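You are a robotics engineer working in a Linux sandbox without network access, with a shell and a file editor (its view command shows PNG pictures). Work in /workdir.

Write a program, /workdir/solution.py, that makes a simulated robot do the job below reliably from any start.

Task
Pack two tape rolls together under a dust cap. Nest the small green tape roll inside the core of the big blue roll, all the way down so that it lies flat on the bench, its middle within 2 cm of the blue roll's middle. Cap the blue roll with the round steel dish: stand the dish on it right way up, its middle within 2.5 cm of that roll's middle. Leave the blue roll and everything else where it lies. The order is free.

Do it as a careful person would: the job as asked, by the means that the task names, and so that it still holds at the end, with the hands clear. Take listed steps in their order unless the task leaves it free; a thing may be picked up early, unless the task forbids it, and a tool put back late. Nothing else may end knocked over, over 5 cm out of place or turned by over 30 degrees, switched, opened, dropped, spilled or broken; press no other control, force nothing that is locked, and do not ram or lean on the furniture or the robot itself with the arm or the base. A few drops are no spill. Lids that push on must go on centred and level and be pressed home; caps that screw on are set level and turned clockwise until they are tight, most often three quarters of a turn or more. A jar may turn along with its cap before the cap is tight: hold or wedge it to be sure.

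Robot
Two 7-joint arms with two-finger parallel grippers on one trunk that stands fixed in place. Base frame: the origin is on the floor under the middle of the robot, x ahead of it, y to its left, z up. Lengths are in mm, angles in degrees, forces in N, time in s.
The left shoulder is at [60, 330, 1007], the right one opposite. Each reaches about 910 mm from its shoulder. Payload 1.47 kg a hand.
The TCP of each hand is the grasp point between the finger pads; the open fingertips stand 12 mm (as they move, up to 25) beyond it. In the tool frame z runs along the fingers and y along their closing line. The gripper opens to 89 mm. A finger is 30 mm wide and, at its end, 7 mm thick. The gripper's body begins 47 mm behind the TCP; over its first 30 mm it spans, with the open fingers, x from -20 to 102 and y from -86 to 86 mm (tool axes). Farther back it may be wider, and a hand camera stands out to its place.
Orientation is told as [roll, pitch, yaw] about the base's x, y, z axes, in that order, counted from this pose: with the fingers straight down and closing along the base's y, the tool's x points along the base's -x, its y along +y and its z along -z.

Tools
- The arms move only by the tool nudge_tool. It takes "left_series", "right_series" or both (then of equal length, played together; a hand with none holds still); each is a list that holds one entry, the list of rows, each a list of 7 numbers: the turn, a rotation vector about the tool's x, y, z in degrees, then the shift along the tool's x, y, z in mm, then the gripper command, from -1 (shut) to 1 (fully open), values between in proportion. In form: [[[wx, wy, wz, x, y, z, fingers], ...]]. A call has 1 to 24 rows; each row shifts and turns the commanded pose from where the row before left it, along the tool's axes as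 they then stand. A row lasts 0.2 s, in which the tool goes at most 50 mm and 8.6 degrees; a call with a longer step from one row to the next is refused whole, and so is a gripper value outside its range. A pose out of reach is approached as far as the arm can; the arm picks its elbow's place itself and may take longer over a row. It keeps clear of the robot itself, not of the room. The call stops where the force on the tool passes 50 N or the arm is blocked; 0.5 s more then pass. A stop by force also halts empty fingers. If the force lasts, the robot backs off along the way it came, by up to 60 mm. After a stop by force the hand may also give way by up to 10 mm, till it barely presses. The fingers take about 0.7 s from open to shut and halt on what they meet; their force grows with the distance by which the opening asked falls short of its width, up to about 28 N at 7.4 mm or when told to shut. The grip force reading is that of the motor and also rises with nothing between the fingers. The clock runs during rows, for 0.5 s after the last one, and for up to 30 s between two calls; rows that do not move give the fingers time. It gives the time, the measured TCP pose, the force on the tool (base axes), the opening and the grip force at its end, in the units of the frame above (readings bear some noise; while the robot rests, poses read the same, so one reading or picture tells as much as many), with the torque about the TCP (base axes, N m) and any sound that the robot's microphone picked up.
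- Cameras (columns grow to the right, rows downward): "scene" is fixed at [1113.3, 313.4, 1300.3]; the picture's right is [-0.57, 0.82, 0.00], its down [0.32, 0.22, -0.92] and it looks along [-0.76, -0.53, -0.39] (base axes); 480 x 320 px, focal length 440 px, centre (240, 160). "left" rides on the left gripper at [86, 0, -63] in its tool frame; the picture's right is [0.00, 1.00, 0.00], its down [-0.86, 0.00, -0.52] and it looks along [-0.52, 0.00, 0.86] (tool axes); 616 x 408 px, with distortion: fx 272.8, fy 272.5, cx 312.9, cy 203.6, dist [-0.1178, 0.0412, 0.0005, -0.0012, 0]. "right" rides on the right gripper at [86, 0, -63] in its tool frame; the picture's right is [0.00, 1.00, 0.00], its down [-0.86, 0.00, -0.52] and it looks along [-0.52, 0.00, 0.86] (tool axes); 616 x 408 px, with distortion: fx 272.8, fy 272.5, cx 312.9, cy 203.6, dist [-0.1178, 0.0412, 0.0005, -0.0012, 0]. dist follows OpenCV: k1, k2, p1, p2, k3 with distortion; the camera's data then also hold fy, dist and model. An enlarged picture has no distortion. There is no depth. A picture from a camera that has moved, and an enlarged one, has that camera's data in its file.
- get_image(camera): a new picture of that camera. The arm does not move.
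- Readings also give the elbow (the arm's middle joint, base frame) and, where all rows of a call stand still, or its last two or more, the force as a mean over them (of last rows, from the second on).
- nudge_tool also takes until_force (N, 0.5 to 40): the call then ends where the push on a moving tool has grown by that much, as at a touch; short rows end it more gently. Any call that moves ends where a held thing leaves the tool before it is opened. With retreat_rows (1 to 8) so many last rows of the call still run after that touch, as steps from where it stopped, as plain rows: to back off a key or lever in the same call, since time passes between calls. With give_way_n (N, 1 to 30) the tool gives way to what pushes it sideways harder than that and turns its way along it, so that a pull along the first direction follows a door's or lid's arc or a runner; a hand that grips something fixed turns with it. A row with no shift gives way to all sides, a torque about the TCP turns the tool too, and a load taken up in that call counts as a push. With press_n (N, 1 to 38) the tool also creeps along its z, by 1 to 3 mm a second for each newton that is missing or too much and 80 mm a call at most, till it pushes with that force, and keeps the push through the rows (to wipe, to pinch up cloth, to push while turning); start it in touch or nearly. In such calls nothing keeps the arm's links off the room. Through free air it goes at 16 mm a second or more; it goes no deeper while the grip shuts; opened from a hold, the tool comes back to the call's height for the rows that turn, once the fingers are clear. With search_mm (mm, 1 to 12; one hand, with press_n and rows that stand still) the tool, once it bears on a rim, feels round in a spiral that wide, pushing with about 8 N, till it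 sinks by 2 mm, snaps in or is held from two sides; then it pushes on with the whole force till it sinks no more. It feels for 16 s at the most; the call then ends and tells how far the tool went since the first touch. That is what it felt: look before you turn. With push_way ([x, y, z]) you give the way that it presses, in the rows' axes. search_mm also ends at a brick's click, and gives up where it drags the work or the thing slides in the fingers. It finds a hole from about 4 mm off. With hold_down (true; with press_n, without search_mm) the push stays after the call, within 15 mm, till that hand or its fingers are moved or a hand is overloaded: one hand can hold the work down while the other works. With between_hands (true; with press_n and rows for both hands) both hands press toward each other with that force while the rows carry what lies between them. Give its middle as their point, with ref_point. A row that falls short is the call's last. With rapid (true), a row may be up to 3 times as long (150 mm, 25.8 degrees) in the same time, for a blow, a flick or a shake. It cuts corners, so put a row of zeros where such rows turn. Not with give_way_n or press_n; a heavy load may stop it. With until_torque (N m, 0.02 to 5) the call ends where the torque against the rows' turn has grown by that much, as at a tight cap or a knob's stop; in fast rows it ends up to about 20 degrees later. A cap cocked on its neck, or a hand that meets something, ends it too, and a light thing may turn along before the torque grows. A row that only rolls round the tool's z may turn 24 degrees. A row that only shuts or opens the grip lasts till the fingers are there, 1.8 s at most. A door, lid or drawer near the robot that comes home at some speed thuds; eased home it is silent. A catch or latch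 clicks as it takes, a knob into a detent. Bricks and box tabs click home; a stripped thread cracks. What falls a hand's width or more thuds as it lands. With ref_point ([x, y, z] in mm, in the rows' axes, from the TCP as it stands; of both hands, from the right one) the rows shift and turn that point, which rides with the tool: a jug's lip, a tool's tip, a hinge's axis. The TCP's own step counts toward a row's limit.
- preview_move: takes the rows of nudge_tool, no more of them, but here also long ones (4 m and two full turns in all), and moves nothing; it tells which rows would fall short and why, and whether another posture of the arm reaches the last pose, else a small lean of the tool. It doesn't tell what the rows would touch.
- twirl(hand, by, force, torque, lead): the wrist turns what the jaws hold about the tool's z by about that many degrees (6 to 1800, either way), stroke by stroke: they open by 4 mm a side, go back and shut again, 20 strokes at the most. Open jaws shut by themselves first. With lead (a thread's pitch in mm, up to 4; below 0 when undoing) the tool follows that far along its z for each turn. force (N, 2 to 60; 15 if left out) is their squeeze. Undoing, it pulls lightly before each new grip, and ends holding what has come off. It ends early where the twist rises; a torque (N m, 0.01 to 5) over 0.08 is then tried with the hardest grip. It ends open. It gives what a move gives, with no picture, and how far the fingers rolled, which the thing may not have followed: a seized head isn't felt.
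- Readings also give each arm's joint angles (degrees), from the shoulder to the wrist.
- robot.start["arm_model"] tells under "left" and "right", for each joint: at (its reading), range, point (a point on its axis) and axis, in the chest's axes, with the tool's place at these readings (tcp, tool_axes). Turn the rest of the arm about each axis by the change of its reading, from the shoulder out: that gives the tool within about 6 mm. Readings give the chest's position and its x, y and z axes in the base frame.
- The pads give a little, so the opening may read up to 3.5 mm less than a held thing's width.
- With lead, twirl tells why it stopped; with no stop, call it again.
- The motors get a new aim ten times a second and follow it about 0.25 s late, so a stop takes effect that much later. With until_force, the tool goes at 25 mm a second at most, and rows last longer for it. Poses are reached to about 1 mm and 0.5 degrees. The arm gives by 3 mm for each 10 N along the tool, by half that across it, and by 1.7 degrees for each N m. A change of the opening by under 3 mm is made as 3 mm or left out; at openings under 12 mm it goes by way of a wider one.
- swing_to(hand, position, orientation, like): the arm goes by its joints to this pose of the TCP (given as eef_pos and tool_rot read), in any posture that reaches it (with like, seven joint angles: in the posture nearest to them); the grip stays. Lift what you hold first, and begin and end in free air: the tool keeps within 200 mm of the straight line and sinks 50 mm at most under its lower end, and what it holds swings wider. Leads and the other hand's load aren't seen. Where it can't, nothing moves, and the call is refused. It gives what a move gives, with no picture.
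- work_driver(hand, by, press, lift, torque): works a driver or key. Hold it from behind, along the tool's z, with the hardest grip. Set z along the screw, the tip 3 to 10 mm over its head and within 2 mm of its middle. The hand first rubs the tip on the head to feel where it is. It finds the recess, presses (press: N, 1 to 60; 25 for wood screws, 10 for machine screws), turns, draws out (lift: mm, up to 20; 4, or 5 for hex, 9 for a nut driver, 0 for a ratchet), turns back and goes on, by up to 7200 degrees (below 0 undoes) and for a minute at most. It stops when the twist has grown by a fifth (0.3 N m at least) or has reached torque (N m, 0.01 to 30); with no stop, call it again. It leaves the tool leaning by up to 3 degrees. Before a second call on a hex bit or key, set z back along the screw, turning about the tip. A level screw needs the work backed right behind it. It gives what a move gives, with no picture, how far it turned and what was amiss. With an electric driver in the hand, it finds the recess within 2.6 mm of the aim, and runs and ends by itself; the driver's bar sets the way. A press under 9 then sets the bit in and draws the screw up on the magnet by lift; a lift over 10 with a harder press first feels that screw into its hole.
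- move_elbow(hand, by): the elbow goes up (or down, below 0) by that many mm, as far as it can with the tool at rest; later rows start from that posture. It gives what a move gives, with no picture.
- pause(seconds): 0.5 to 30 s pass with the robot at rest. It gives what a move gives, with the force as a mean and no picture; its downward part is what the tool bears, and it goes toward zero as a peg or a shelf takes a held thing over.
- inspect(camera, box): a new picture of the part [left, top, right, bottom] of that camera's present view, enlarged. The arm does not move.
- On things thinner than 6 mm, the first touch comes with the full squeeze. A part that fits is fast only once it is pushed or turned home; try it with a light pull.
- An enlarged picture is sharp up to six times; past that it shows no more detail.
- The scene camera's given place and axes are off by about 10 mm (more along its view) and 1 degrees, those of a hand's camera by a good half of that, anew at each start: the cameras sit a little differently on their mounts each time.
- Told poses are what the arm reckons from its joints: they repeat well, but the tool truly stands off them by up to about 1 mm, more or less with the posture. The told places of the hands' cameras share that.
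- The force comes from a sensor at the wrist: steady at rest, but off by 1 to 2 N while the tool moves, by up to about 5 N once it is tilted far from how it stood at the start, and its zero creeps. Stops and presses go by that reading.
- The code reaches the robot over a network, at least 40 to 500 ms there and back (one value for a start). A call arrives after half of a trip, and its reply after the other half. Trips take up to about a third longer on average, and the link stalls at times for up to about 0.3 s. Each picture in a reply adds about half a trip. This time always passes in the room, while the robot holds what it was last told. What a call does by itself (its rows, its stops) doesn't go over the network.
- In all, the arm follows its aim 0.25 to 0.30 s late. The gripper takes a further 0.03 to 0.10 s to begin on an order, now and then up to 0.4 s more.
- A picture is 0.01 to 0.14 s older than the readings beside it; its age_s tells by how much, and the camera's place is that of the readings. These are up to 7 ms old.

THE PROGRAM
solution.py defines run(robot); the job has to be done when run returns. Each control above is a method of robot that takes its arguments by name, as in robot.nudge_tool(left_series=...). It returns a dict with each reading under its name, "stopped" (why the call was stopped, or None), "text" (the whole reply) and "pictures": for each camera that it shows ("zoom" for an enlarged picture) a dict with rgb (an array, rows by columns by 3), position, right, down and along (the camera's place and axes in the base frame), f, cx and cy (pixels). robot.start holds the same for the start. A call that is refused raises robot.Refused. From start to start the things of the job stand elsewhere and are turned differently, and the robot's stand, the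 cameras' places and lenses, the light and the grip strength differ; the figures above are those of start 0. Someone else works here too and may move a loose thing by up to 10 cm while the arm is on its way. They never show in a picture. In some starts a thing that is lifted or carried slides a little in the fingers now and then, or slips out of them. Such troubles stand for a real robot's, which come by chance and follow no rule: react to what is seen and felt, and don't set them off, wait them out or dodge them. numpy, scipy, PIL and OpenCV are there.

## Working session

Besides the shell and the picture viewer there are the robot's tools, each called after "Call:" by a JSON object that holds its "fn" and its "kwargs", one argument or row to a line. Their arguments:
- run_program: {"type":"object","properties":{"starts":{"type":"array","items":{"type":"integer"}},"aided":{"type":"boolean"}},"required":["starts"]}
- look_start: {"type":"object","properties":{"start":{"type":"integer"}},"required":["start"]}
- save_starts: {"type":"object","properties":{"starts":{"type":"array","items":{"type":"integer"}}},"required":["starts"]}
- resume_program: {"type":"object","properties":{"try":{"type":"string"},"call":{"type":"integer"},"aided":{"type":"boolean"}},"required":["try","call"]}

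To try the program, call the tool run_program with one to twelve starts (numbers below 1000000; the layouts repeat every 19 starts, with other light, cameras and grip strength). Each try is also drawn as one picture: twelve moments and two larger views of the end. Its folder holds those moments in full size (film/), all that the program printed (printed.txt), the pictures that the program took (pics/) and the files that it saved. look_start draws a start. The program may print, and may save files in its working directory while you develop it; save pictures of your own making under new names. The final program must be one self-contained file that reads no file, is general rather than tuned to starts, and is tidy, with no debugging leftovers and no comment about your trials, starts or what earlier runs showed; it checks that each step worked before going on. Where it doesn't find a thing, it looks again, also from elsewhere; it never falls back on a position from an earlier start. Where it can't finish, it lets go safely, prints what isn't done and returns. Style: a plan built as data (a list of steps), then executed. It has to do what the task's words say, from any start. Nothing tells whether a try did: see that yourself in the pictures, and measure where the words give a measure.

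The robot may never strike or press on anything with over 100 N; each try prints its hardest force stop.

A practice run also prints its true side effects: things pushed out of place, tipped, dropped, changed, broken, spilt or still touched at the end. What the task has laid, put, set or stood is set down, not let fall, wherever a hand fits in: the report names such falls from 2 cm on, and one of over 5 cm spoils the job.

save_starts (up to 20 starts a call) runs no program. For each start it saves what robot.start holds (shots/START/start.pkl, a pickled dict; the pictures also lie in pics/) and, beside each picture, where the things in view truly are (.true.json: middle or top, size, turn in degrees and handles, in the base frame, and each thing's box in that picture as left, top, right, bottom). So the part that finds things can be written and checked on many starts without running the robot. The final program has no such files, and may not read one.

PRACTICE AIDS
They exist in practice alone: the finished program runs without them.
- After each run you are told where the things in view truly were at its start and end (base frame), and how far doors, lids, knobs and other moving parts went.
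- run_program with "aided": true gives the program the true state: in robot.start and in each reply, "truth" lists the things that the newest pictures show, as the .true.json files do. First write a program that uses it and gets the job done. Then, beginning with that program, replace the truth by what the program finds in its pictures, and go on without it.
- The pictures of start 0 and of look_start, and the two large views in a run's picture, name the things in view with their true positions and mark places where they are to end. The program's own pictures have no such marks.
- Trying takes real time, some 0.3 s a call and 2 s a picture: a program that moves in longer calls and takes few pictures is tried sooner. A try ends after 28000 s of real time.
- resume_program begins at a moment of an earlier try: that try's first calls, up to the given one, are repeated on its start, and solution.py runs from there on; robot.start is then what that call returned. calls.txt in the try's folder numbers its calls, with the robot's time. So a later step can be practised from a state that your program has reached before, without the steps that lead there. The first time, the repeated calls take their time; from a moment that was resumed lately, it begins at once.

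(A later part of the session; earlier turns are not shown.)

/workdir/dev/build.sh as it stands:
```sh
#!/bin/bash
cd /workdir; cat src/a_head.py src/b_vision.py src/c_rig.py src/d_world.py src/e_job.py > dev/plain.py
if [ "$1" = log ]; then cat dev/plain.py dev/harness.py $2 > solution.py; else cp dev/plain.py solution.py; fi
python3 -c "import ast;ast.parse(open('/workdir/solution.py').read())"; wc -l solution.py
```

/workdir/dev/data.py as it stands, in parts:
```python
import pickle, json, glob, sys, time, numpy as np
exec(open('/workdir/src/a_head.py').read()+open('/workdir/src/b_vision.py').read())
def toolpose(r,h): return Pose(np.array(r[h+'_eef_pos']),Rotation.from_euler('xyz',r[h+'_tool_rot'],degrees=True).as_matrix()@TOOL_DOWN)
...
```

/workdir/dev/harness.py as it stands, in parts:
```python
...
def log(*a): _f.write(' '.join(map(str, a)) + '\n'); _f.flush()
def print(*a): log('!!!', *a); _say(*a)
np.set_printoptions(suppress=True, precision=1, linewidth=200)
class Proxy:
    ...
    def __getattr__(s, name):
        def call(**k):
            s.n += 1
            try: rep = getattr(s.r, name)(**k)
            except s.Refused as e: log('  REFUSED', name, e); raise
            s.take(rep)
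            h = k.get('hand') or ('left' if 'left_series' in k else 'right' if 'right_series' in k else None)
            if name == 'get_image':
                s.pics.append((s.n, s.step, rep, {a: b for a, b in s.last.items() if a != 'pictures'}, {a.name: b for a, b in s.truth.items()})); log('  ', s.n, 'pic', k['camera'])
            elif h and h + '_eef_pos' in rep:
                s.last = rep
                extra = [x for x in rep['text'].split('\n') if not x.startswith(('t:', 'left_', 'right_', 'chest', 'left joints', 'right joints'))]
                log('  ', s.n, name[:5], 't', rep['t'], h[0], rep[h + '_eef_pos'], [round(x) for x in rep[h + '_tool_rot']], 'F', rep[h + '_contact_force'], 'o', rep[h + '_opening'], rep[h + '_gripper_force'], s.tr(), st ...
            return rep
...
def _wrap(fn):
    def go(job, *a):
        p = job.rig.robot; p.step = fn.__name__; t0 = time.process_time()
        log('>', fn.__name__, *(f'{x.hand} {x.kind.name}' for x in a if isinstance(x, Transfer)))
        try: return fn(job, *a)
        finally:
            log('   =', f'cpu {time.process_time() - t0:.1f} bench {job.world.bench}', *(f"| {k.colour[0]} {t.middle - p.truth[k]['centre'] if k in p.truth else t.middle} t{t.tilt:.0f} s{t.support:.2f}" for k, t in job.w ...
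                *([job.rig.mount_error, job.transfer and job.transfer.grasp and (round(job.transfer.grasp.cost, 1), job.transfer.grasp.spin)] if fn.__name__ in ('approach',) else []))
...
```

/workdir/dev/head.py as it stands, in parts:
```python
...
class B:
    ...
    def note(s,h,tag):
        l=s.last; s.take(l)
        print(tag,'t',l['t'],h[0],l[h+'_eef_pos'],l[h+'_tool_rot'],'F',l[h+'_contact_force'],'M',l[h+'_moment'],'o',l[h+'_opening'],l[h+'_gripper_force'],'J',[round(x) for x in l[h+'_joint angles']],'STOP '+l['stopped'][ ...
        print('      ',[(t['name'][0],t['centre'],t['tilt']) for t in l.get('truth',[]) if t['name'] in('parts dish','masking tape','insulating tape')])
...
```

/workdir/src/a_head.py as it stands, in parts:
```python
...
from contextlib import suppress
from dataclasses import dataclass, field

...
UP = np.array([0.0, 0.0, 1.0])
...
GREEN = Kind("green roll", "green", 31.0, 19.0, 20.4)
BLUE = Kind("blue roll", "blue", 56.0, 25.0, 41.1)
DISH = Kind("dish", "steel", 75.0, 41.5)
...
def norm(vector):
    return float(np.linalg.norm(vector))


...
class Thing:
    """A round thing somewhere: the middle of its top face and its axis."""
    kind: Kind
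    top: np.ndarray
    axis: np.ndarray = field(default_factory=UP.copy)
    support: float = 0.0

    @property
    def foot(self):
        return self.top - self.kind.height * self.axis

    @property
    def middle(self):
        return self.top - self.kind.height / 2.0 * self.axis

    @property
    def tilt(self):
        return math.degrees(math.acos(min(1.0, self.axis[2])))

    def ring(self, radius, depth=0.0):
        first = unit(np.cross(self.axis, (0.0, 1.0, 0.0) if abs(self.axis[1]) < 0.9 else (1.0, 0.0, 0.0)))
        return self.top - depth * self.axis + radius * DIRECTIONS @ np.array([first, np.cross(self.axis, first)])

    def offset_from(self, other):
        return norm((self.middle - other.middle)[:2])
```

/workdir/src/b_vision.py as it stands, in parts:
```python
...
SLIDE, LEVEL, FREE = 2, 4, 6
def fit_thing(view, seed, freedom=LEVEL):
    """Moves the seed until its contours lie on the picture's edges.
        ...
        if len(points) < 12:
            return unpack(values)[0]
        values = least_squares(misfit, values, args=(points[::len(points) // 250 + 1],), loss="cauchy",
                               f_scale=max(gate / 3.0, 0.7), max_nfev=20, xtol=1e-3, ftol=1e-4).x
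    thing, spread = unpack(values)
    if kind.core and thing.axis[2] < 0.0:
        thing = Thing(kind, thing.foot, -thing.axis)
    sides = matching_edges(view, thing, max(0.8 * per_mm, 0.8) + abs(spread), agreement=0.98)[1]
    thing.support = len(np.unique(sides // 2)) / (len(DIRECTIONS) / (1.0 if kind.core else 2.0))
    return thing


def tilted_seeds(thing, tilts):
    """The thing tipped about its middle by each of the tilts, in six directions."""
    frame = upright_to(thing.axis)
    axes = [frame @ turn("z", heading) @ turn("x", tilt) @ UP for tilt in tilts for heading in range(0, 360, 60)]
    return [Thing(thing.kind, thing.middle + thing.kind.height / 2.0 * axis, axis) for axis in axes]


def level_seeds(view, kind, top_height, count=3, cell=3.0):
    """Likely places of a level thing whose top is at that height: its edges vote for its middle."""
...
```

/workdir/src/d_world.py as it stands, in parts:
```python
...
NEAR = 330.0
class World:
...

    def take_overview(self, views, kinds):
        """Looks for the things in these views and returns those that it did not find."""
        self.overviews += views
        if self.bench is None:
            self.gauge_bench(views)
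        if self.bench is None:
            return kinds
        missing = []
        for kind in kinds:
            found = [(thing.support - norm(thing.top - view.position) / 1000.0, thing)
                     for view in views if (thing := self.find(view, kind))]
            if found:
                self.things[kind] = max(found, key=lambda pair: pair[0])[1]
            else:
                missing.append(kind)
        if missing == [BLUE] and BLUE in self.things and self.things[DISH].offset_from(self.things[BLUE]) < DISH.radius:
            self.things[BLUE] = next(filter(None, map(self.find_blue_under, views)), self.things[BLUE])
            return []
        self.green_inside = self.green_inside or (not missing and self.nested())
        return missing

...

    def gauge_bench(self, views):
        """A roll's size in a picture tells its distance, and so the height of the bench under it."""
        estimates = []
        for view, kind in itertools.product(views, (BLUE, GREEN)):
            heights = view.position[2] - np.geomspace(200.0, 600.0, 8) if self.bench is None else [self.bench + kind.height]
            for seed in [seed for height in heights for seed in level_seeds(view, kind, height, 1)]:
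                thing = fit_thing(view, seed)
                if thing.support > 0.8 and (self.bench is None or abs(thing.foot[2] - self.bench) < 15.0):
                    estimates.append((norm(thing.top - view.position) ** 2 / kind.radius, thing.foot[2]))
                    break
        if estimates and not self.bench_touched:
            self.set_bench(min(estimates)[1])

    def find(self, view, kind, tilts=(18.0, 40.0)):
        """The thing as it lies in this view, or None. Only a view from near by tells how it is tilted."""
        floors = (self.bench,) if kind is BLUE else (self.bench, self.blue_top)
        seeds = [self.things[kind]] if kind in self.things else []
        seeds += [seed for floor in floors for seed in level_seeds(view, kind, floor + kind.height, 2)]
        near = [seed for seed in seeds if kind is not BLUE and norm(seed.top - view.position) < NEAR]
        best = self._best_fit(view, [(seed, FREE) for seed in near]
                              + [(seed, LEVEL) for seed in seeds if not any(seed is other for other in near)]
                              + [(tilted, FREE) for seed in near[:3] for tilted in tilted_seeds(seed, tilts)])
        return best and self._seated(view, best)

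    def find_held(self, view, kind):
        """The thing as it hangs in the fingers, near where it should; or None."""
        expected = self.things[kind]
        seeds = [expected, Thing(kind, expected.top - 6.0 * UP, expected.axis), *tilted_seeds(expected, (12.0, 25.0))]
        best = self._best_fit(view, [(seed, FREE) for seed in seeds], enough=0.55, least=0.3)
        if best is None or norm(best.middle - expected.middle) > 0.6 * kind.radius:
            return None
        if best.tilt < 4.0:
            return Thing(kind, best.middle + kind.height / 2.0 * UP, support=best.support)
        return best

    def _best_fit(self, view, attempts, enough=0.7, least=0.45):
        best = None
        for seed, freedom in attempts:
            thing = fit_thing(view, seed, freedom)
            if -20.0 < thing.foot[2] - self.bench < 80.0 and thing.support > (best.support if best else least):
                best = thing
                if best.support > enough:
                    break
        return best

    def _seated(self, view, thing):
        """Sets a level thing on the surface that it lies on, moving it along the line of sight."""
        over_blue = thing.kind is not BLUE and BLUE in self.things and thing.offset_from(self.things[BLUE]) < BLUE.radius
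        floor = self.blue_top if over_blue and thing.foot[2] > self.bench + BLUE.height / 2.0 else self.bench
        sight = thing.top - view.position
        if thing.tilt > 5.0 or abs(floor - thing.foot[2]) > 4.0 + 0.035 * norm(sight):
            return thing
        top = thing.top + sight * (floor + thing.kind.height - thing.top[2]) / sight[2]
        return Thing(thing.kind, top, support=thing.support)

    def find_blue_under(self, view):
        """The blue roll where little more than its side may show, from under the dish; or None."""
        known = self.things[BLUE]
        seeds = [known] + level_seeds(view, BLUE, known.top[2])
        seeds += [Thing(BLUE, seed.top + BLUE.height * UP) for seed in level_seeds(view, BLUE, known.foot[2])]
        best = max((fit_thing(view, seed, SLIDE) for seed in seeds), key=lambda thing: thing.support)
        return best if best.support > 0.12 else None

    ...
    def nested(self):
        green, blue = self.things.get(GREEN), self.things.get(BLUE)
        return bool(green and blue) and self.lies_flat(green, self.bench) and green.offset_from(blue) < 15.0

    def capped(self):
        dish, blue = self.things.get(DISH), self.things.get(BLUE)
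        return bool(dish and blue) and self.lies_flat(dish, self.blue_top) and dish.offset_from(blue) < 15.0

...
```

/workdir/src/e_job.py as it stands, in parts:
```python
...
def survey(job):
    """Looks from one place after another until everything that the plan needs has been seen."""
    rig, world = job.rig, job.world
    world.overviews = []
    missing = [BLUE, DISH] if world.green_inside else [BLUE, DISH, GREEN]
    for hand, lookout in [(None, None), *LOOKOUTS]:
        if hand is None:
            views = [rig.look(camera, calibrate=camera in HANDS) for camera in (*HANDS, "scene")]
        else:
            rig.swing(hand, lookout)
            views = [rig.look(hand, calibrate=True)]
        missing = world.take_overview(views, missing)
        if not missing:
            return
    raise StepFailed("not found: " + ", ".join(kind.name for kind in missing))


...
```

View /tmp/g.png

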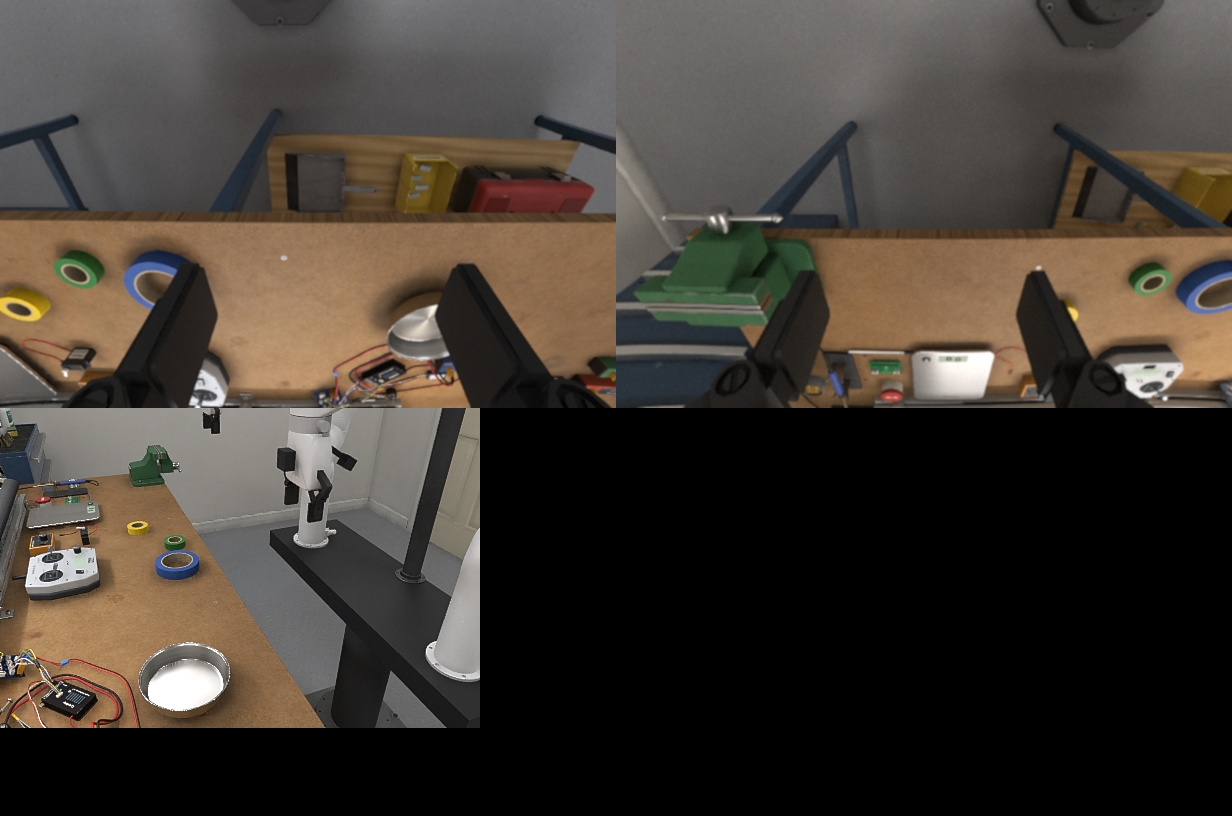

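Call:
{"fn": "run_program", "kwargs": {
  "starts": [0,1,2],
  "aided": true
}}

```text
start 0: the program ran to its end; ended at 80 s after 66 calls; force stops 0; side effects: none; picture: runs/006_start0/film.png
truly, at the start (base frame, mm): insulating tape middle [522.0, -286.0, 869.0], turned 16.0 degrees; bench front top [620.0, 175.0, 860.0], turned -90.0 degrees; parts dish middle [630.0, 59.0, 881.0], turned -1.0 degrees; masking tape middle [661.0, -270.0, 872.0], turned -90.0 degrees; insulating tape middle [660.0, -398.0, 869.0], turned -90.0 degrees
truly, at the end (base frame, mm): insulating tape middle [659.0, -270.0, 869.0], turned 13.0 degrees; bench front top [620.0, 175.0, 860.0], turned -90.0 degrees; parts dish middle [630.0, 59.0, 881.0], turned -1.0 degrees; masking tape middle [661.0, -270.0, 872.0], turned -90.0 degrees; insulating tape middle [660.0, -398.0, 869.0], turned -90.0 degrees
truly, parts that move: servo horn turns from -62 (shut) to 62 (open) degrees: 20 at the start, 20 to 20 on the way, 20 at the end; aileron trim knob turns from -90 (shut) to 90 (open) degrees: -0 at the start, -0 to -0 on the way, -0 at the end; transmitter switch turns from -12 (shut) to 12 (open) degrees: -12 at the start, -12 to -12 on the way, -12 at the end; aileron stick turns from 0 (shut) to 25 (open) degrees: 0 at the start, 0 to 0 on the way, 0 at the end; flap lever turns from -25 (shut) to 25 (open) degrees: -25 at the start, -25 to -25 on the way, -25 at the end; tester switch turns from -12 (shut) to 12 (open) degrees: -12 at the start, -12 to -12 on the way, -12 at the end; tester knob turns from -120 (shut) to 120 (open) degrees: -0 at the start, -0 to -0 on the way, -0 at the end; bench scale tare button slides from 0 (shut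) to 2 (open) mm: -0 at the start, -0 to -0 on the way, -0 at the end
the green roll does not lie as it should; looking again
no hand can bring the green roll to the blue roll; looking again
no hand can bring the green roll to the blue roll; looking again
no hand can bring the green roll to the blue roll; looking again
no hand can bring the green roll to the blue roll; looking again
no hand can bring the green roll to the blue roll; looking again
no hand can bring the green roll to the blue roll; looking again
no hand can bring the green roll to the blue roll; looking again
no hand can bring the green roll to the blue roll; looking again
no hand can bring the green roll to the blue roll; looking again
no hand can bring the green roll to the blue roll; looking again
no hand can bring the green roll to the blue roll; looking again
no hand can bring the green roll to the blue roll; looking again
no hand can bring the green roll to the blue roll; looking again
Not done: the green roll is not nested in the blue roll.
Not done: the dish does not cap the blue roll.

start 1: the program ran to its end; ended at 100 s after 89 calls; force stops 0; side effects: none; picture: runs/006_start1/film.png
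truly, at the start (base frame, mm): insulating tape middle [603.0, -143.0, 869.0], turned -132.0 degrees; bench front top [520.0, 225.0, 860.0], turned -90.0 degrees; parts dish middle [515.0, 295.0, 881.0], turned 10.0 degrees; masking tape middle [493.0, -8.0, 872.0], turned -90.0 degrees; insulating tape middle [560.0, -294.0, 869.0], turned -90.0 degrees; black battery lead middle [748.0, 316.0, 871.0]; red battery lead middle [751.0, 323.0, 871.0]; blue tape wrap middle [769.0, 211.0, 863.0], turned -166.0 degrees; aileron trim knob middle [732.0, -155.0, 910.0], turned to -0.0 degrees (shut -90.0, open 90.0); flight controller middle [763.0, 312.0, 869.0], turned 46.0 degrees; battery plug middle [716.0, 426.0, 894.0], turned -90.0 degrees; yellow data tail middle [785.0, 286.0, 895.0]; teal data tail middle [785.0, 284.0, 893.0]; transmitter switch middle [729.0, -45.0, 905.0], turned to -12.0 degrees (shut -12.0, open 12.0); receiver plug middle [779.0, 266.0, 868.0], turned 46.0 degrees; black heat-shrink middle [803.0, 250.0, 904.0], turned -90.0 degrees
truly, at the end (base frame, mm): insulating tape middle [493.0, -7.0, 869.0], turned -134.0 degrees; bench front top [520.0, 225.0, 860.0], turned -90.0 degrees; parts dish middle [515.0, 295.0, 881.0], turned 10.0 degrees; masking tape middle [493.0, -8.0, 872.0], turned -90.0 degrees; insulating tape middle [560.0, -294.0, 869.0], turned -90.0 degrees; vice jaw middle [399.0, -830.0, 930.0], slid to 0.0 (shut 0.0, open 80.0); battery plug middle [716.0, 426.0, 894.0], turned -90.0 degrees; vice screw bar middle [325.0, -830.0, 906.0], turned to 0.0 degrees (shut 0.0, open -200.0); flight battery middle [716.0, 462.0, 876.0], turned -90.0 degrees; test servo lead middle [714.0, -382.0, 861.0]; servo horn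 middle [719.0, -312.0, 901.0], turned to 20.0 degrees (shut -62.0, open 62.0); flux brush middle [688.0, -665.0, 864.0], turned 90.0 degrees
truly, parts that move: aileron trim knob turns from -90 (shut) to 90 (open) degrees: -0 at the start, -0 to -0 on the way, -0 at the end; transmitter switch turns from -12 (shut) to 12 (open) degrees: -12 at the start, -12 to -12 on the way, -12 at the end; aileron stick turns from 0 (shut) to 25 (open) degrees: 0 at the start, 0 to 0 on the way, 0 at the end; flap lever turns from -25 (shut) to 25 (open) degrees: -25 at the start, -25 to -25 on the way, -25 at the end; servo horn turns from -62 (shut) to 62 (open) degrees: 20 at the start, 20 to 20 on the way, 20 at the end; tester switch turns from -12 (shut) to 12 (open) degrees: -12 at the start, -12 to -12 on the way, -12 at the end; tester knob turns from -120 (shut) to 120 (open) degrees: -0 at the start, -0 to -0 on the way, -0 at the end; bench scale tare button slides from 0 (shut) to 2 (open) mm: -0 at the start, -0 to -0 on the way, -0 at the end
the move was stopped: stopped in row 3 (right hand): the held thing left the tool; the commanded pose is now the measured one; looking again
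the move was stopped: stopped in row 3 (right hand): the held thing left the tool; the commanded pose is now the measured one; looking again
the green roll does not lie as it should; looking again
no hand can bring the green roll to the blue roll; looking again
no hand can bring the green roll to the blue roll; looking again
no hand can bring the green roll to the blue roll; looking again
no hand can bring the green roll to the blue roll; looking again
no hand can bring the green roll to the blue roll; looking again
no hand can bring the green roll to the blue roll; looking again
no hand can bring the green roll to the blue roll; looking again
no hand can bring the green roll to the blue roll; looking again
no hand can bring the green roll to the blue roll; looking again
no hand can bring the green roll to the blue roll; looking again
no hand can bring the green roll to the blue roll; looking again
Not done: the green roll is not nested in the blue roll.
Not done: the dish does not cap the blue roll.

start 2: the program ran to its end; ended at 91 s after 57 calls; force stops 0; side effects: none; picture: runs/006_start2/film.png
truly, at the start (base frame, mm): insulating tape middle [541.0, -94.0, 869.0], turned 88.0 degrees; bench front top [620.0, 175.0, 860.0], turned -90.0 degrees; parts dish middle [625.0, 284.0, 881.0], turned -44.0 degrees; masking tape middle [704.0, -65.0, 872.0], turned -90.0 degrees
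truly, at the end (base frame, mm): bench front top [620.0, 175.0, 860.0], turned -90.0 degrees; parts dish middle [705.0, -65.0, 906.0], turned -28.0 degrees; masking tape middle [705.0, -65.0, 872.0], turned -90.0 degrees; insulating tape middle [660.0, -409.0, 869.0], turned -90.0 degrees
truly, parts that move: transmitter switch turns from -12 (shut) to 12 (open) degrees: -12 at the start, -12 to -12 on the way, -12 at the end; aileron trim knob turns from -90 (shut) to 90 (open) degrees: -0 at the start, -0 to -0 on the way, -0 at the end; flap lever turns from -25 (shut) to 25 (open) degrees: -25 at the start, -25 to -25 on the way, -25 at the end; aileron stick turns from 0 (shut) to 25 (open) degrees: 0 at the start, 0 to 0 on the way, 0 at the end; servo horn turns from -62 (shut) to 62 (open) degrees: 20 at the start, 20 to 20 on the way, 20 at the end; tester switch turns from -12 (shut) to 12 (open) degrees: -12 at the start, -12 to -12 on the way, -12 at the end
the green roll does not lie as it should; looking again
no hand can bring the green roll to the blue roll; looking again
no hand can bring the green roll to the blue roll; looking again
no hand can bring the green roll to the blue roll; looking again
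```

```bash
cd /workdir; head -62 runs/006_start0/out.txt | cut -c1-210; echo; grep -n -A12 "> lift" runs/006_start1/out.txt | cut -c1-250 | head -60
```

```text
> survey
   1 pic left
   2 pic right
   3 pic scene
   = cpu 1.6 bench 852.6192796430389 | b [ 8.  -1.9 -6.9] t0 s1.00 | s [10.3 -0.4 -7.6] t0 s0.86 | g [ 5.6 -1.6 -6.9] t0 s1.00
> make_plan
   = cpu 2.6 bench 852.6192796430389 | b [ 8.  -1.9 -6.9] t0 s1.00 | s [10.3 -0.4 -7.6] t0 s0.86 | g [ 5.6 -1.6 -6.9] t0 s1.00
> make_room right green roll
   4 swing t 7.4 l [380.7, 479.5, 1112.7] [0, 0, 55] F [-0.1, 0.0, 0.2] o 88.8 0.1 s[630,59,881] b[661,-270,872] g[522,-286,869] 
   = cpu 0.0 bench 852.6192796430389 | b [ 8.  -1.9 -6.9] t0 s1.00 | s [10.3 -0.4 -7.6] t0 s0.86 | g [ 5.6 -1.6 -6.9] t0 s1.00
> approach right green roll
   5 swing t 9.7 r [528.3, -287.9, 1012.3] [0, 0, -60] F [0.0, 0.0, 0.1] o 88.8 0.0 s[630,59,881] b[661,-270,872] g[522,-286,869] 
   6 nudge t 10.9 r [527.8, -287.7, 1013.4] [0, 0, -60] F [0.1, 0.0, -0.1] o 80.0 0.0 s[630,59,881] b[661,-270,872] g[522,-286,869] 
   7 pic right
   = cpu 0.8 bench 857.1068990918261 | b [-0.4 -1.7 -2.4] t0 s0.93 | s [10.3 -0.4 -3.1] t0 s0.86 | g [-0.5 -1.5 -2.4] t0 s1.00 {'left': array([-0.8,  0.8,  8.8]), 'right': array([ 2. , -1.8, -6.2])} (np.float64
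> hover right green roll
   8 nudge t 13.3 r [521.4, -287.5, 910.7] [0, 0, -60] F [0.1, 0.0, 0.2] o 80.0 0.0 s[630,59,881] b[661,-270,872] g[522,-286,869] 
   9 pic right
   = cpu 0.1 bench 857.1068990918261 | b [-0.4 -1.7 -2.4] t0 s0.93 | s [10.3 -0.4 -3.1] t0 s0.86 | g [ 0.3 -1.6 -2.4] t0 s1.00
> descend right green roll
   10 nudge t 16.4 r [522.3, -286.5, 875.8] [0, 0, -60] F [-0.1, -0.1, 0.8] o 80.0 0.1 s[630,59,881] b[661,-270,872] g[522,-286,869] ["stopped in row 11 (right hand): the force on the tool changed by as much as
   11 nudge t 17.5 r [522.1, -287.4, 890.7] [0, 0, -60] F [-0.1, 0.0, -0.1] o 80.0 0.1 s[630,59,881] b[661,-270,872] g[522,-286,869] 
   12 pic right
   = cpu 0.1 bench 860.4199008029295 | b [-0.4 -1.7  0.9] t0 s0.93 | s [10.3 -0.4  0.2] t0 s0.86 | g [-1.3  1.1  0.9] t0 s1.00
> close right green roll
   13 nudge t 19.2 r [522.3, -287.3, 890.6] [0, 0, -60] F [0.1, -0.1, 0.0] o 60.0 27.5 s[630,59,881] b[661,-270,872] g[521,-286,870] 
   = cpu 0.0 bench 860.4199008029295 | b [-0.4 -1.7  0.9] t0 s0.93 | s [10.3 -0.4  0.2] t0 s0.86 | g [-0.3  1.1 -0.1] t0 s1.00
> lift right green roll
   14 nudge t 20.4 r [521.8, -287.9, 927.5] [0, 0, -60] F [0.0, 0.2, -0.8] o 60.0 27.5 s[630,59,881] b[661,-270,872] g[521,-287,906] 
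   15 pic right
   = cpu 0.1 bench 860.4199008029295 | b [-0.4 -1.7  0.9] t0 s0.93 | s [10.3 -0.4  0.2] t0 s0.86 | g [ 0.3 -0.4 -1.7] t0 s0.92
> carry right green roll
   16 nudge t 21.9 r [565.1, -282.7, 930.2] [0, 0, -60] F [-0.1, 0.2, -0.2] o 60.0 28.0 s[630,59,881] b[661,-270,872] g[564,-282,909] 
   17 pic right
   = cpu 0.1 bench 860.4199008029295 | b [-4.1  0.5  0.9] t0 s0.67 | s [10.3 -0.4  0.2] t0 s0.86 | g [ 0.3 -0.3 -2.1] t0 s0.88
> align right green roll
   18 nudge t 24.5 r [658.1, -269.8, 930.1] [0, 0, -60] F [-0.3, 0.2, -0.2] o 60.0 28.5 s[630,59,881] b[661,-270,872] g[657,-269,909] 
   19 pic right
   20 nudge t 25.8 r [659.9, -270.9, 929.3] [0, 0, -60] F [-0.1, 0.2, -0.4] o 60.0 28.1 s[630,59,881] b[661,-270,872] g[659,-270,908] 
   21 pic right
   = cpu 0.2 bench 860.4199008029295 | b [-1.1  0.5  0.9] t0 s0.65 | s [10.3 -0.4  0.2] t0 s0.86 | g [-0.1  0.3 -1.1] t0 s0.88
> lower right green roll
   22 nudge t 28.4 r [660.3, -270.6, 906.3] [0, 0, -60] F [-0.2, 0.1, 0.1] o 60.0 28.1 s[630,59,881] b[661,-270,872] g[660,-270,885] ["stopped in row 9 (right hand): the force on the tool changed by as much as 
   = cpu 0.0 bench 860.4199008029295 | b [-1.1  0.5  0.9] t0 s0.65 | s [10.3 -0.4  0.2] t0 s0.86 | g [-0.7  0.6 -1.1] t0 s0.00
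> release right green roll
   23 nudge t 29.7 r [660.3, -270.6, 906.2] [0, 0, -60] F [-0.2, 0.1, 0.0] o 72.4 0.0 s[630,59,881] b[661,-270,872] g[659,-270,869] 
   24 nudge t 30.8 r [659.9, -270.5, 930.5] [0, 0, -60] F [0.0, 0.0, 0.0] o 72.4 0.1 s[630,59,881] b[661,-270,872] g[659,-270,869] 
   25 nudge t 32.3 r [660.2, -270.8, 1027.6] [0, 0, -60] F [0.4, -0.1, 0.0] o 72.4 0.2 s[630,59,881] b[661,-270,872] g[659,-270,869] 
   = cpu 0.0 bench 860.4199008029295 | b [-1.1  0.5  0.9] t0 s0.65 | s [10.3 -0.4  0.2] t0 s0.86 | g [ 0.3  0.6 14.9] t0 s0.00
> confirm right green roll
   26 pic right
   = cpu 0.1 bench 860.4199008029295 | b [-1.  -0.7  0.9] t0 s1.00 | s [10.3 -0.4  0.2] t0 s0.86 | g [ 0.3 -1.8 -0.5] t13 s0.86
!!! the green roll does not lie as it should; looking again
> let_go
   = cpu 0.0 bench 860.4199008029295 | b [-1.  -0.7  0.9] t0 s1.00 | s [10.3 -0.4  0.2] t0 s0.86 | g [ 0.3 -1.8 -0.5] t13 s0.86
> survey
   27 pic left
   28 pic right
   29 pic scene
   = cpu 2.6 bench 860.4199008029295 | b [-1.  -0.8  0.9] t0 s1.00 | s [-1.2 -1.6  0.2] t0 s0.78 | g [ 0.4 -1.6  0.2] t13 s0.83
> make_plan
   = cpu 1.2 bench 860.4199008029295 | b [-1.  -0.8  0.9] t0 s1.00 | s [-1.2 -1.6  0.2] t0 s0.78 | g [ 0.4 -1.6  0.2] t13 s0.83

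28:> lift right green roll
29-   14 nudge t 20.8 r [600.6, -142.4, 927.6] [0, 0, -30] F [-0.1, 0.0, -0.1] o 15.7 3.0 s[515,295,881] b[493,-8,872] g[603,-142,869] ['stopped in row 3 (right hand): the held thing left the tool; the commanded pose is now the measured one']
30-   = cpu 0.0 bench 860.0559339776231 | b [ 1.6 -0.1  0.6] t0 s1.00 | s [ 2.1 -0.5 -0.2] t0 s1.00 | g [-2.9  0.5  0.6] t0 s0.97
31-!!! the move was stopped: stopped in row 3 (right hand): the held thing left the tool; the commanded pose is now the measured one; looking again
32-> let_go
33-   15 nudge t 22.5 r [600.1, -142.3, 927.8] [0, 0, -30] F [-0.1, 0.0, -0.1] o 71.9 0.0 s[515,295,881] b[493,-8,872] g[603,-142,869] 
34-   16 nudge t 23.7 r [600.2, -142.6, 952.0] [0, 0, -30] F [-0.2, 0.4, -0.2] o 71.9 0.1 s[515,295,881] b[493,-8,872] g[603,-142,869] 
35-   17 nudge t 25.0 r [600.7, -142.9, 1026.9] [0, 0, -30] F [-0.3, 0.5, -0.6] o 71.9 0.2 s[515,295,881] b[493,-8,872] g[603,-142,869] 
36-   = cpu 0.0 bench 860.0559339776231 | b [ 1.6 -0.1  0.6] t0 s1.00 | s [ 2.1 -0.5 -0.2] t0 s1.00 | g [-2.9  0.5  0.6] t0 s0.97
37-> survey
38-   18 pic left
39-   19 pic right
40-   20 pic scene
--
61:> lift right green roll
62-   28 nudge t 39.3 r [600.1, -140.1, 928.5] [0, 0, -30] F [-0.3, 0.2, 0.3] o 36.5 2.7 s[515,295,881] b[493,-8,872] g[603,-145,869] ['stopped in row 3 (right hand): the held thing left the tool; the commanded pose is now the measured one']
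63-   = cpu 0.0 bench 860.0559339776231 | b [13.9 -7.1  0.6] t0 s1.00 | s [-2.   2.4 -0.2] t0 s0.58 | g [-3.   4.8  0.6] t0 s0.99
64-!!! the move was stopped: stopped in row 3 (right hand): the held thing left the tool; the commanded pose is now the measured one; looking again
65-> let_go
66-   29 nudge t 41.2 r [600.2, -140.0, 928.3] [0, 0, -30] F [0.0, 0.5, -0.2] o 72.5 0.1 s[515,295,881] b[493,-8,872] g[603,-145,869] 
67-   30 nudge t 42.3 r [600.0, -140.1, 953.0] [0, 0, -30] F [-0.1, 0.1, 0.0] o 72.5 0.1 s[515,295,881] b[493,-8,872] g[603,-145,869] 
68-   31 nudge t 43.6 r [600.0, -140.6, 1026.6] [0, 0, -30] F [-0.3, 0.0, -0.3] o 72.5 0.0 s[515,295,881] b[493,-8,872] g[603,-145,869] 
69-   = cpu 0.0 bench 860.0559339776231 | b [13.9 -7.1  0.6] t0 s1.00 | s [-2.   2.4 -0.2] t0 s0.58 | g [-3.   4.8  0.6] t0 s0.99
70-> survey
71-   32 pic left
72-   33 pic right
73-   34 pic scene
--
95:> lift right green roll
96-   43 nudge t 58.6 r [601.3, -144.2, 927.3] [0, 0, -30] F [-0.1, 0.1, -0.9] o 60.3 27.6 s[515,295,881] b[493,-8,872] g[603,-145,907] 
97-   44 pic right
98-   = cpu 0.1 bench 860.0559339776231 | b [13.9 -7.2  0.6] t0 s1.00 | s [-1.4  2.5 -0.2] t0 s0.58 | g [ 0.8 -0.6 -3.1] t0 s0.83
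99-> carry right green roll
100-   45 nudge t 60.4 r [562.2, -91.2, 930.1] [0, 0, -30] F [0.0, 0.4, -0.4] o 60.3 27.8 s[515,295,881] b[493,-8,872] g[564,-92,909] 
101-   46 pic right
102-   = cpu 0.1 bench 860.0559339776231 | b [13.9 -7.2  0.6] t0 s1.00 | s [-1.4  2.5 -0.2] t0 s0.58 | g [ 0.7  0.2 -3.8] t0 s0.85
103-> align right green roll
104-   47 nudge t 63.1 r [504.5, -14.7, 931.0] [0, 0, -30] F [-0.1, 0.1, -0.3] o 60.3 28.0 s[515,295,881] b[493,-8,872] g[506,-16,910] 
105-   48 pic right
106-   49 nudge t 64.5 r [490.9, -5.9, 929.4] [0, 0, -30] F [0.0, 0.0, -0.8] o 60.3 27.7 s[515,295,881] b[493,-8,872] g[493,-7,909] 
107-   50 pic right
```

```bash
cd /workdir; python3 - <<'EOF'
p='/workdir/src/a_head.py'; s=open(p).read()
s=s.replace('''    """A round thing somewhere: the middle of its top face and its axis."""''','''    """A round thing somewhere: the middle of its top face, its axis, and how it was seen (how well, from how far)."""''')
s=s.replace("    support: float = 0.0\n","    support: float = 0.0\n    distance: float = 0.0\n")
open(p,'w').write(s)
p='/workdir/src/b_vision.py'; s=open(p).read()
s=s.replace("""    thing.support = len(np.unique""","""    thing.distance = norm(thing.top - view.position)
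    thing.support = len(np.unique""")
open(p,'w').write(s)

p='/workdir/src/d_world.py'; s=open(p).read()
old=s[s.index("    def take_overview"):s.index("    def gauge_bench")]
new='''    def note(self, thing):
        """Keeps the sighting, unless one from nearer by agrees with it."""
        known = self.things.get(thing.kind)
        if known is None or thing.distance < known.distance or norm(thing.middle - known.middle) > 0.035 * thing.distance:
            self.things[thing.kind] = thing

    def take_overview(self, views, kinds):
        """Looks for the things in these views and returns those that it did not find."""
        self.overviews += views
        if self.bench is None:
            self.gauge_bench(views)
        if self.bench is None:
            return kinds
        missing = []
        for kind in kinds:
            found = [thing for view in views if (thing := self.find(view, kind))]
            if not found and kind is BLUE and self.blue_is_covered():
                found = [thing for view in views if (thing := self.find_blue_under(view))]
            if found:
                self.note(max(found, key=lambda thing: thing.support - thing.distance / 600.0))
            else:
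                missing.append(kind)
        return missing

    def note_others(self, view, but):
        for kind in (BLUE, GREEN, DISH):
            thing = kind is not but and self.find(view, kind, tilts=())
            if thing and thing.support > 0.7:
                self.note(thing)

'''
s=s.replace(old,new)
old=s[s.index("    def find(self"):s.index("    def find_blue_under")]
new='''    def find(self, view, kind, tilts=(18.0, 40.0)):
        """The thing as it lies in this view, or None. It counts as level unless a near view plainly says otherwise."""
        known = [self.things[kind]] if kind in self.things else []
        floors = (self.bench,) if kind is BLUE else (self.bench, self.blue_top)
        seeds = [levelled(thing) for thing in known]
        seeds += [seed for floor in floors for seed in level_seeds(view, kind, floor + kind.height, 2)]
        best = self._best_fit(view, seeds, LEVEL)
        if tilts and kind is not BLUE and (best is None or best.support < 0.7):
            near = [seed for seed in known + seeds if norm(seed.top - view.position) < NEAR]
            near += [tilted for seed in near[-4:] for tilted in tilted_seeds(seed, tilts)]
            best = self._best_fit(view, near, FREE, least=best.support + 0.1 if best else 0.45) or best
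        return best and self._seated(view, best)

    def find_held(self, view, kind):
        """The thing as it hangs in the fingers, near where it should; or None."""
        expected = self.things[kind]
        seeds = [expected, replace(expected, top=expected.top - 6.0 * UP), *tilted_seeds(expected, (12.0, 25.0))]
        best = self._best_fit(view, seeds, FREE, least=0.3, enough=0.55)
        if best is None or norm(best.middle - expected.middle) > 0.6 * kind.radius:
            return None
        return levelled(best) if best.tilt < 4.0 else best

    def _best_fit(self, view, seeds, freedom, least=0.45, enough=0.75):
        best = None
        for seed in seeds:
            thing = fit_thing(view, seed, freedom)
            if -20.0 < thing.foot[2] - self.bench < 80.0 and thing.support > (best.support if best else least):
                best = thing
                if best.support > enough:
                    break
        return best

    def _seated(self, view, thing):
        """Sets a level thing on the surface that it lies on, moving it along the line of sight."""
        over_blue = thing.kind is not BLUE and BLUE in self.things and thing.offset_from(self.things[BLUE]) < BLUE.radius
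        floor = self.blue_top if over_blue and thing.foot[2] > self.bench + BLUE.height / 2.0 else self.bench
        if thing.tilt > 5.0 or abs(floor - thing.foot[2]) > 4.0 + 0.035 * thing.distance:
            return thing
        sight = thing.top - view.position
        return replace(thing, top=thing.top + sight * (floor + thing.kind.height - thing.top[2]) / sight[2], axis=UP)

'''
s=s.replace(old,new)
s=s.replace('''    def capped(self):''','''    def blue_is_covered(self):
        dish, blue = self.things.get(DISH), self.things.get(BLUE)
        return bool(dish and blue) and dish.offset_from(blue) < DISH.radius + BLUE.core

    def capped(self):''')
open(p,'w').write(s)

p='/workdir/src/a_head.py'; s=open(p).read()
s=s.replace("import dataclass, field","import dataclass, field, replace")
s=s.rstrip('\n')+'''


def levelled(thing):
    return replace(thing, top=thing.middle + thing.kind.height / 2.0 * UP, axis=UP)
'''
open(p,'w').write(s)

p='/workdir/src/e_job.py'; s=open(p).read()
s=s.replace("missing = [BLUE, DISH] if world.green_inside else [BLUE, DISH, GREEN]","missing = [DISH, BLUE] if world.green_inside else [DISH, BLUE, GREEN]")
s=s.replace("""        if not missing:
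            return
""","""        if not missing:
            world.green_inside = world.green_inside or world.nested()
            return
""")
open(p,'w').write(s)
p='/workdir/dev/harness.py'; s=open(p).read()
s=s.replace("bench {job.world.bench}'","bench {job.world.bench or 0:.1f}'").replace("def print(*a): log('!!!', *a); _say(*a)","def print(*a): log('!!!', *a); _say(str(a[0])[:70])")
s=s.replace("str(extra)[:200] if extra else '')","str(extra)[:200].replace('the force on the tool changed by as much as was asked', 'TOUCH')[:90] if extra else '')")
open(p,'w').write(s)
EOF
dev/build.sh log; sed -n '/> make_room left dish/,$p' runs/006_start2/out.txt | cut -c1-190 | head -70
```

```text
1190 solution.py
> make_room left dish
   37 swing t 59.1 r [381.0, -480.0, 1119.8] [0, 0, -55] F [-0.1, 0.2, -0.7] o 72.0 0.1 s[625,284,881] b[704,-65,872] g[702,-65,869] 
   = cpu 0.0 bench 859.9154526028733 | b [0.5 0.4 0.4] t0 s1.00 | s [-7.6  0.8 -0.3] t0 s0.61 | g [0.3 0.9 0.4] t0 s0.79
> approach left dish
   38 swing t 61.2 l [568.0, 334.1, 1026.0] [-20, 0, 45] F [0.2, -0.1, -0.6] o 88.7 0.0 s[625,284,881] b[704,-65,872] g[702,-65,869] 
   39 nudge t 62.8 l [567.9, 334.1, 1025.9] [-20, 0, 45] F [0.2, -0.1, -0.3] o 27.6 0.0 s[625,284,881] b[704,-65,872] g[702,-65,869] 
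   40 pic left
   = cpu 0.9 bench 859.9154526028733 | b [0.5 0.4 0.4] t0 s1.00 | s [-1.4  2.1 -0.3] t0 s1.00 | g [0.3 0.9 0.4] t0 s0.79 {'left': array([ 0.8, -4.8, -9. ]), 'right': array([-1. , -0.8, -4.8]
> hover left dish
   41 nudge t 65.4 l [563.9, 346.0, 938.0] [-20, 0, 45] F [-0.1, -0.4, 0.0] o 27.6 0.1 s[625,284,881] b[704,-65,872] g[702,-65,869] 
   42 pic left
   = cpu 0.1 bench 859.9154526028733 | b [0.5 0.4 0.4] t0 s1.00 | s [-1.9  1.  -0.3] t0 s0.94 | g [0.3 0.9 0.4] t0 s0.79
> descend left dish
   43 nudge t 69.1 l [573.8, 334.3, 895.4] [-20, 0, 45] F [0.0, -0.2, -0.1] o 27.6 0.1 s[625,284,881] b[704,-65,872] g[702,-65,869] 
   44 pic left
   = cpu 0.1 bench 859.9154526028733 | b [0.5 0.4 0.4] t0 s1.00 | s [-2.1  0.4 -0.3] t0 s0.92 | g [0.3 0.9 0.4] t0 s0.79
> close left dish
   45 nudge t 71.3 l [574.0, 334.4, 896.1] [-20, 0, 45] F [0.7, -1.6, 0.8] o 6.1 28.3 s[624,285,881] b[704,-65,872] g[702,-65,869] 
   = cpu 0.0 bench 859.9154526028733 | b [0.5 0.4 0.4] t0 s1.00 | s [-1.1 -0.6 -0.3] t0 s0.92 | g [0.3 0.9 0.4] t0 s0.79
> lift left dish
   46 nudge t 72.9 l [573.9, 335.6, 940.2] [-20, 0, 45] F [-0.1, -0.1, -3.0] o 6.5 27.9 s[623,286,924]/1 b[704,-65,872] g[702,-65,869] 
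   47 pic left
   = cpu 0.1 bench 859.9154526028733 | b [0.5 0.4 0.4] t0 s1.00 | s [ 0.4  1.3 -1.9] t0 s0.78 | g [0.3 0.9 0.4] t0 s0.79
> carry left dish
   48 nudge t 76.4 l [622.5, 121.0, 943.1] [-20, 0, 45] F [0.2, 0.2, -2.8] o 4.4 26.3 s[676,70,916]/4 b[704,-65,872] g[702,-65,869] 
   49 pic left
   = cpu 0.5 bench 859.9154526028733 | b [0.5 0.4 0.4] t0 s1.00 | s [ 0.1  0.5 -1.5] t5 s0.53 | g [0.3 0.9 0.4] t0 s0.79
> align left dish
   50 nudge t 80.4 l [652.5, -12.4, 953.4] [-20, 5, 45] F [0.2, -0.2, -3.2] o 4.4 26.5 s[705,-65,927]/1 b[704,-65,872] g[702,-65,869] 
   51 pic left
   = cpu 0.5 bench 859.9154526028733 | b [-0.2  1.4  0.4] t0 s0.19 | s [ 0.6  0.4 -2.1] t0 s0.53 | g [0.3 0.9 0.4] t0 s0.79
> lower left dish
   52 nudge t 83.7 l [652.4, -11.9, 932.8] [-21, 5, 45] F [0.1, -0.6, -1.7] o 4.0 26.4 s[705,-65,907]/1 b[705,-65,872] g[702,-65,869] ["stopped in row 8 (left hand): the force on the tool ch
   = cpu 0.0 bench 859.9154526028733 | b [-1.2  1.4  0.4] t0 s0.19 | s [ 0.8  1.  -2.1] t0 s0.00 | g [0.3 0.9 0.4] t0 s0.79
> release left dish
   53 nudge t 85.1 l [652.8, -12.1, 932.7] [-20, 5, 45] F [0.0, -0.1, -0.3] o 23.9 0.0 s[705,-65,906] b[705,-65,872] g[702,-65,869] 
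   54 nudge t 86.8 l [644.4, 0.8, 974.2] [-20, 5, 45] F [0.3, -0.4, -0.2] o 23.9 0.0 s[705,-65,906] b[705,-65,872] g[702,-65,869] 
   55 nudge t 88.5 l [643.5, 1.0, 1040.9] [-20, 5, 45] F [-0.1, -0.2, -0.4] o 23.9 0.1 s[705,-65,906] b[705,-65,872] g[702,-65,869] 
   = cpu 0.0 bench 859.9154526028733 | b [-1.2  1.4  0.4] t0 s0.19 | s [ 0.8  1.  -1.1] t0 s0.00 | g [0.3 0.9 0.4] t0 s0.79
> confirm left dish
   56 pic left
   = cpu 0.1 bench 859.9154526028733 | b [-1.2  1.4  0.4] t0 s0.19 | s [-1.4  1.5 -0.3] t0 s0.81 | g [0.3 0.9 0.4] t0 s0.79
   57 swing t 91.2 l [379.6, 480.3, 1119.9] [0, 0, 55] F [-0.1, -0.4, 0.2] o 23.9 0.0 s[705,-65,906] b[705,-65,872] g[702,-65,869] 
```

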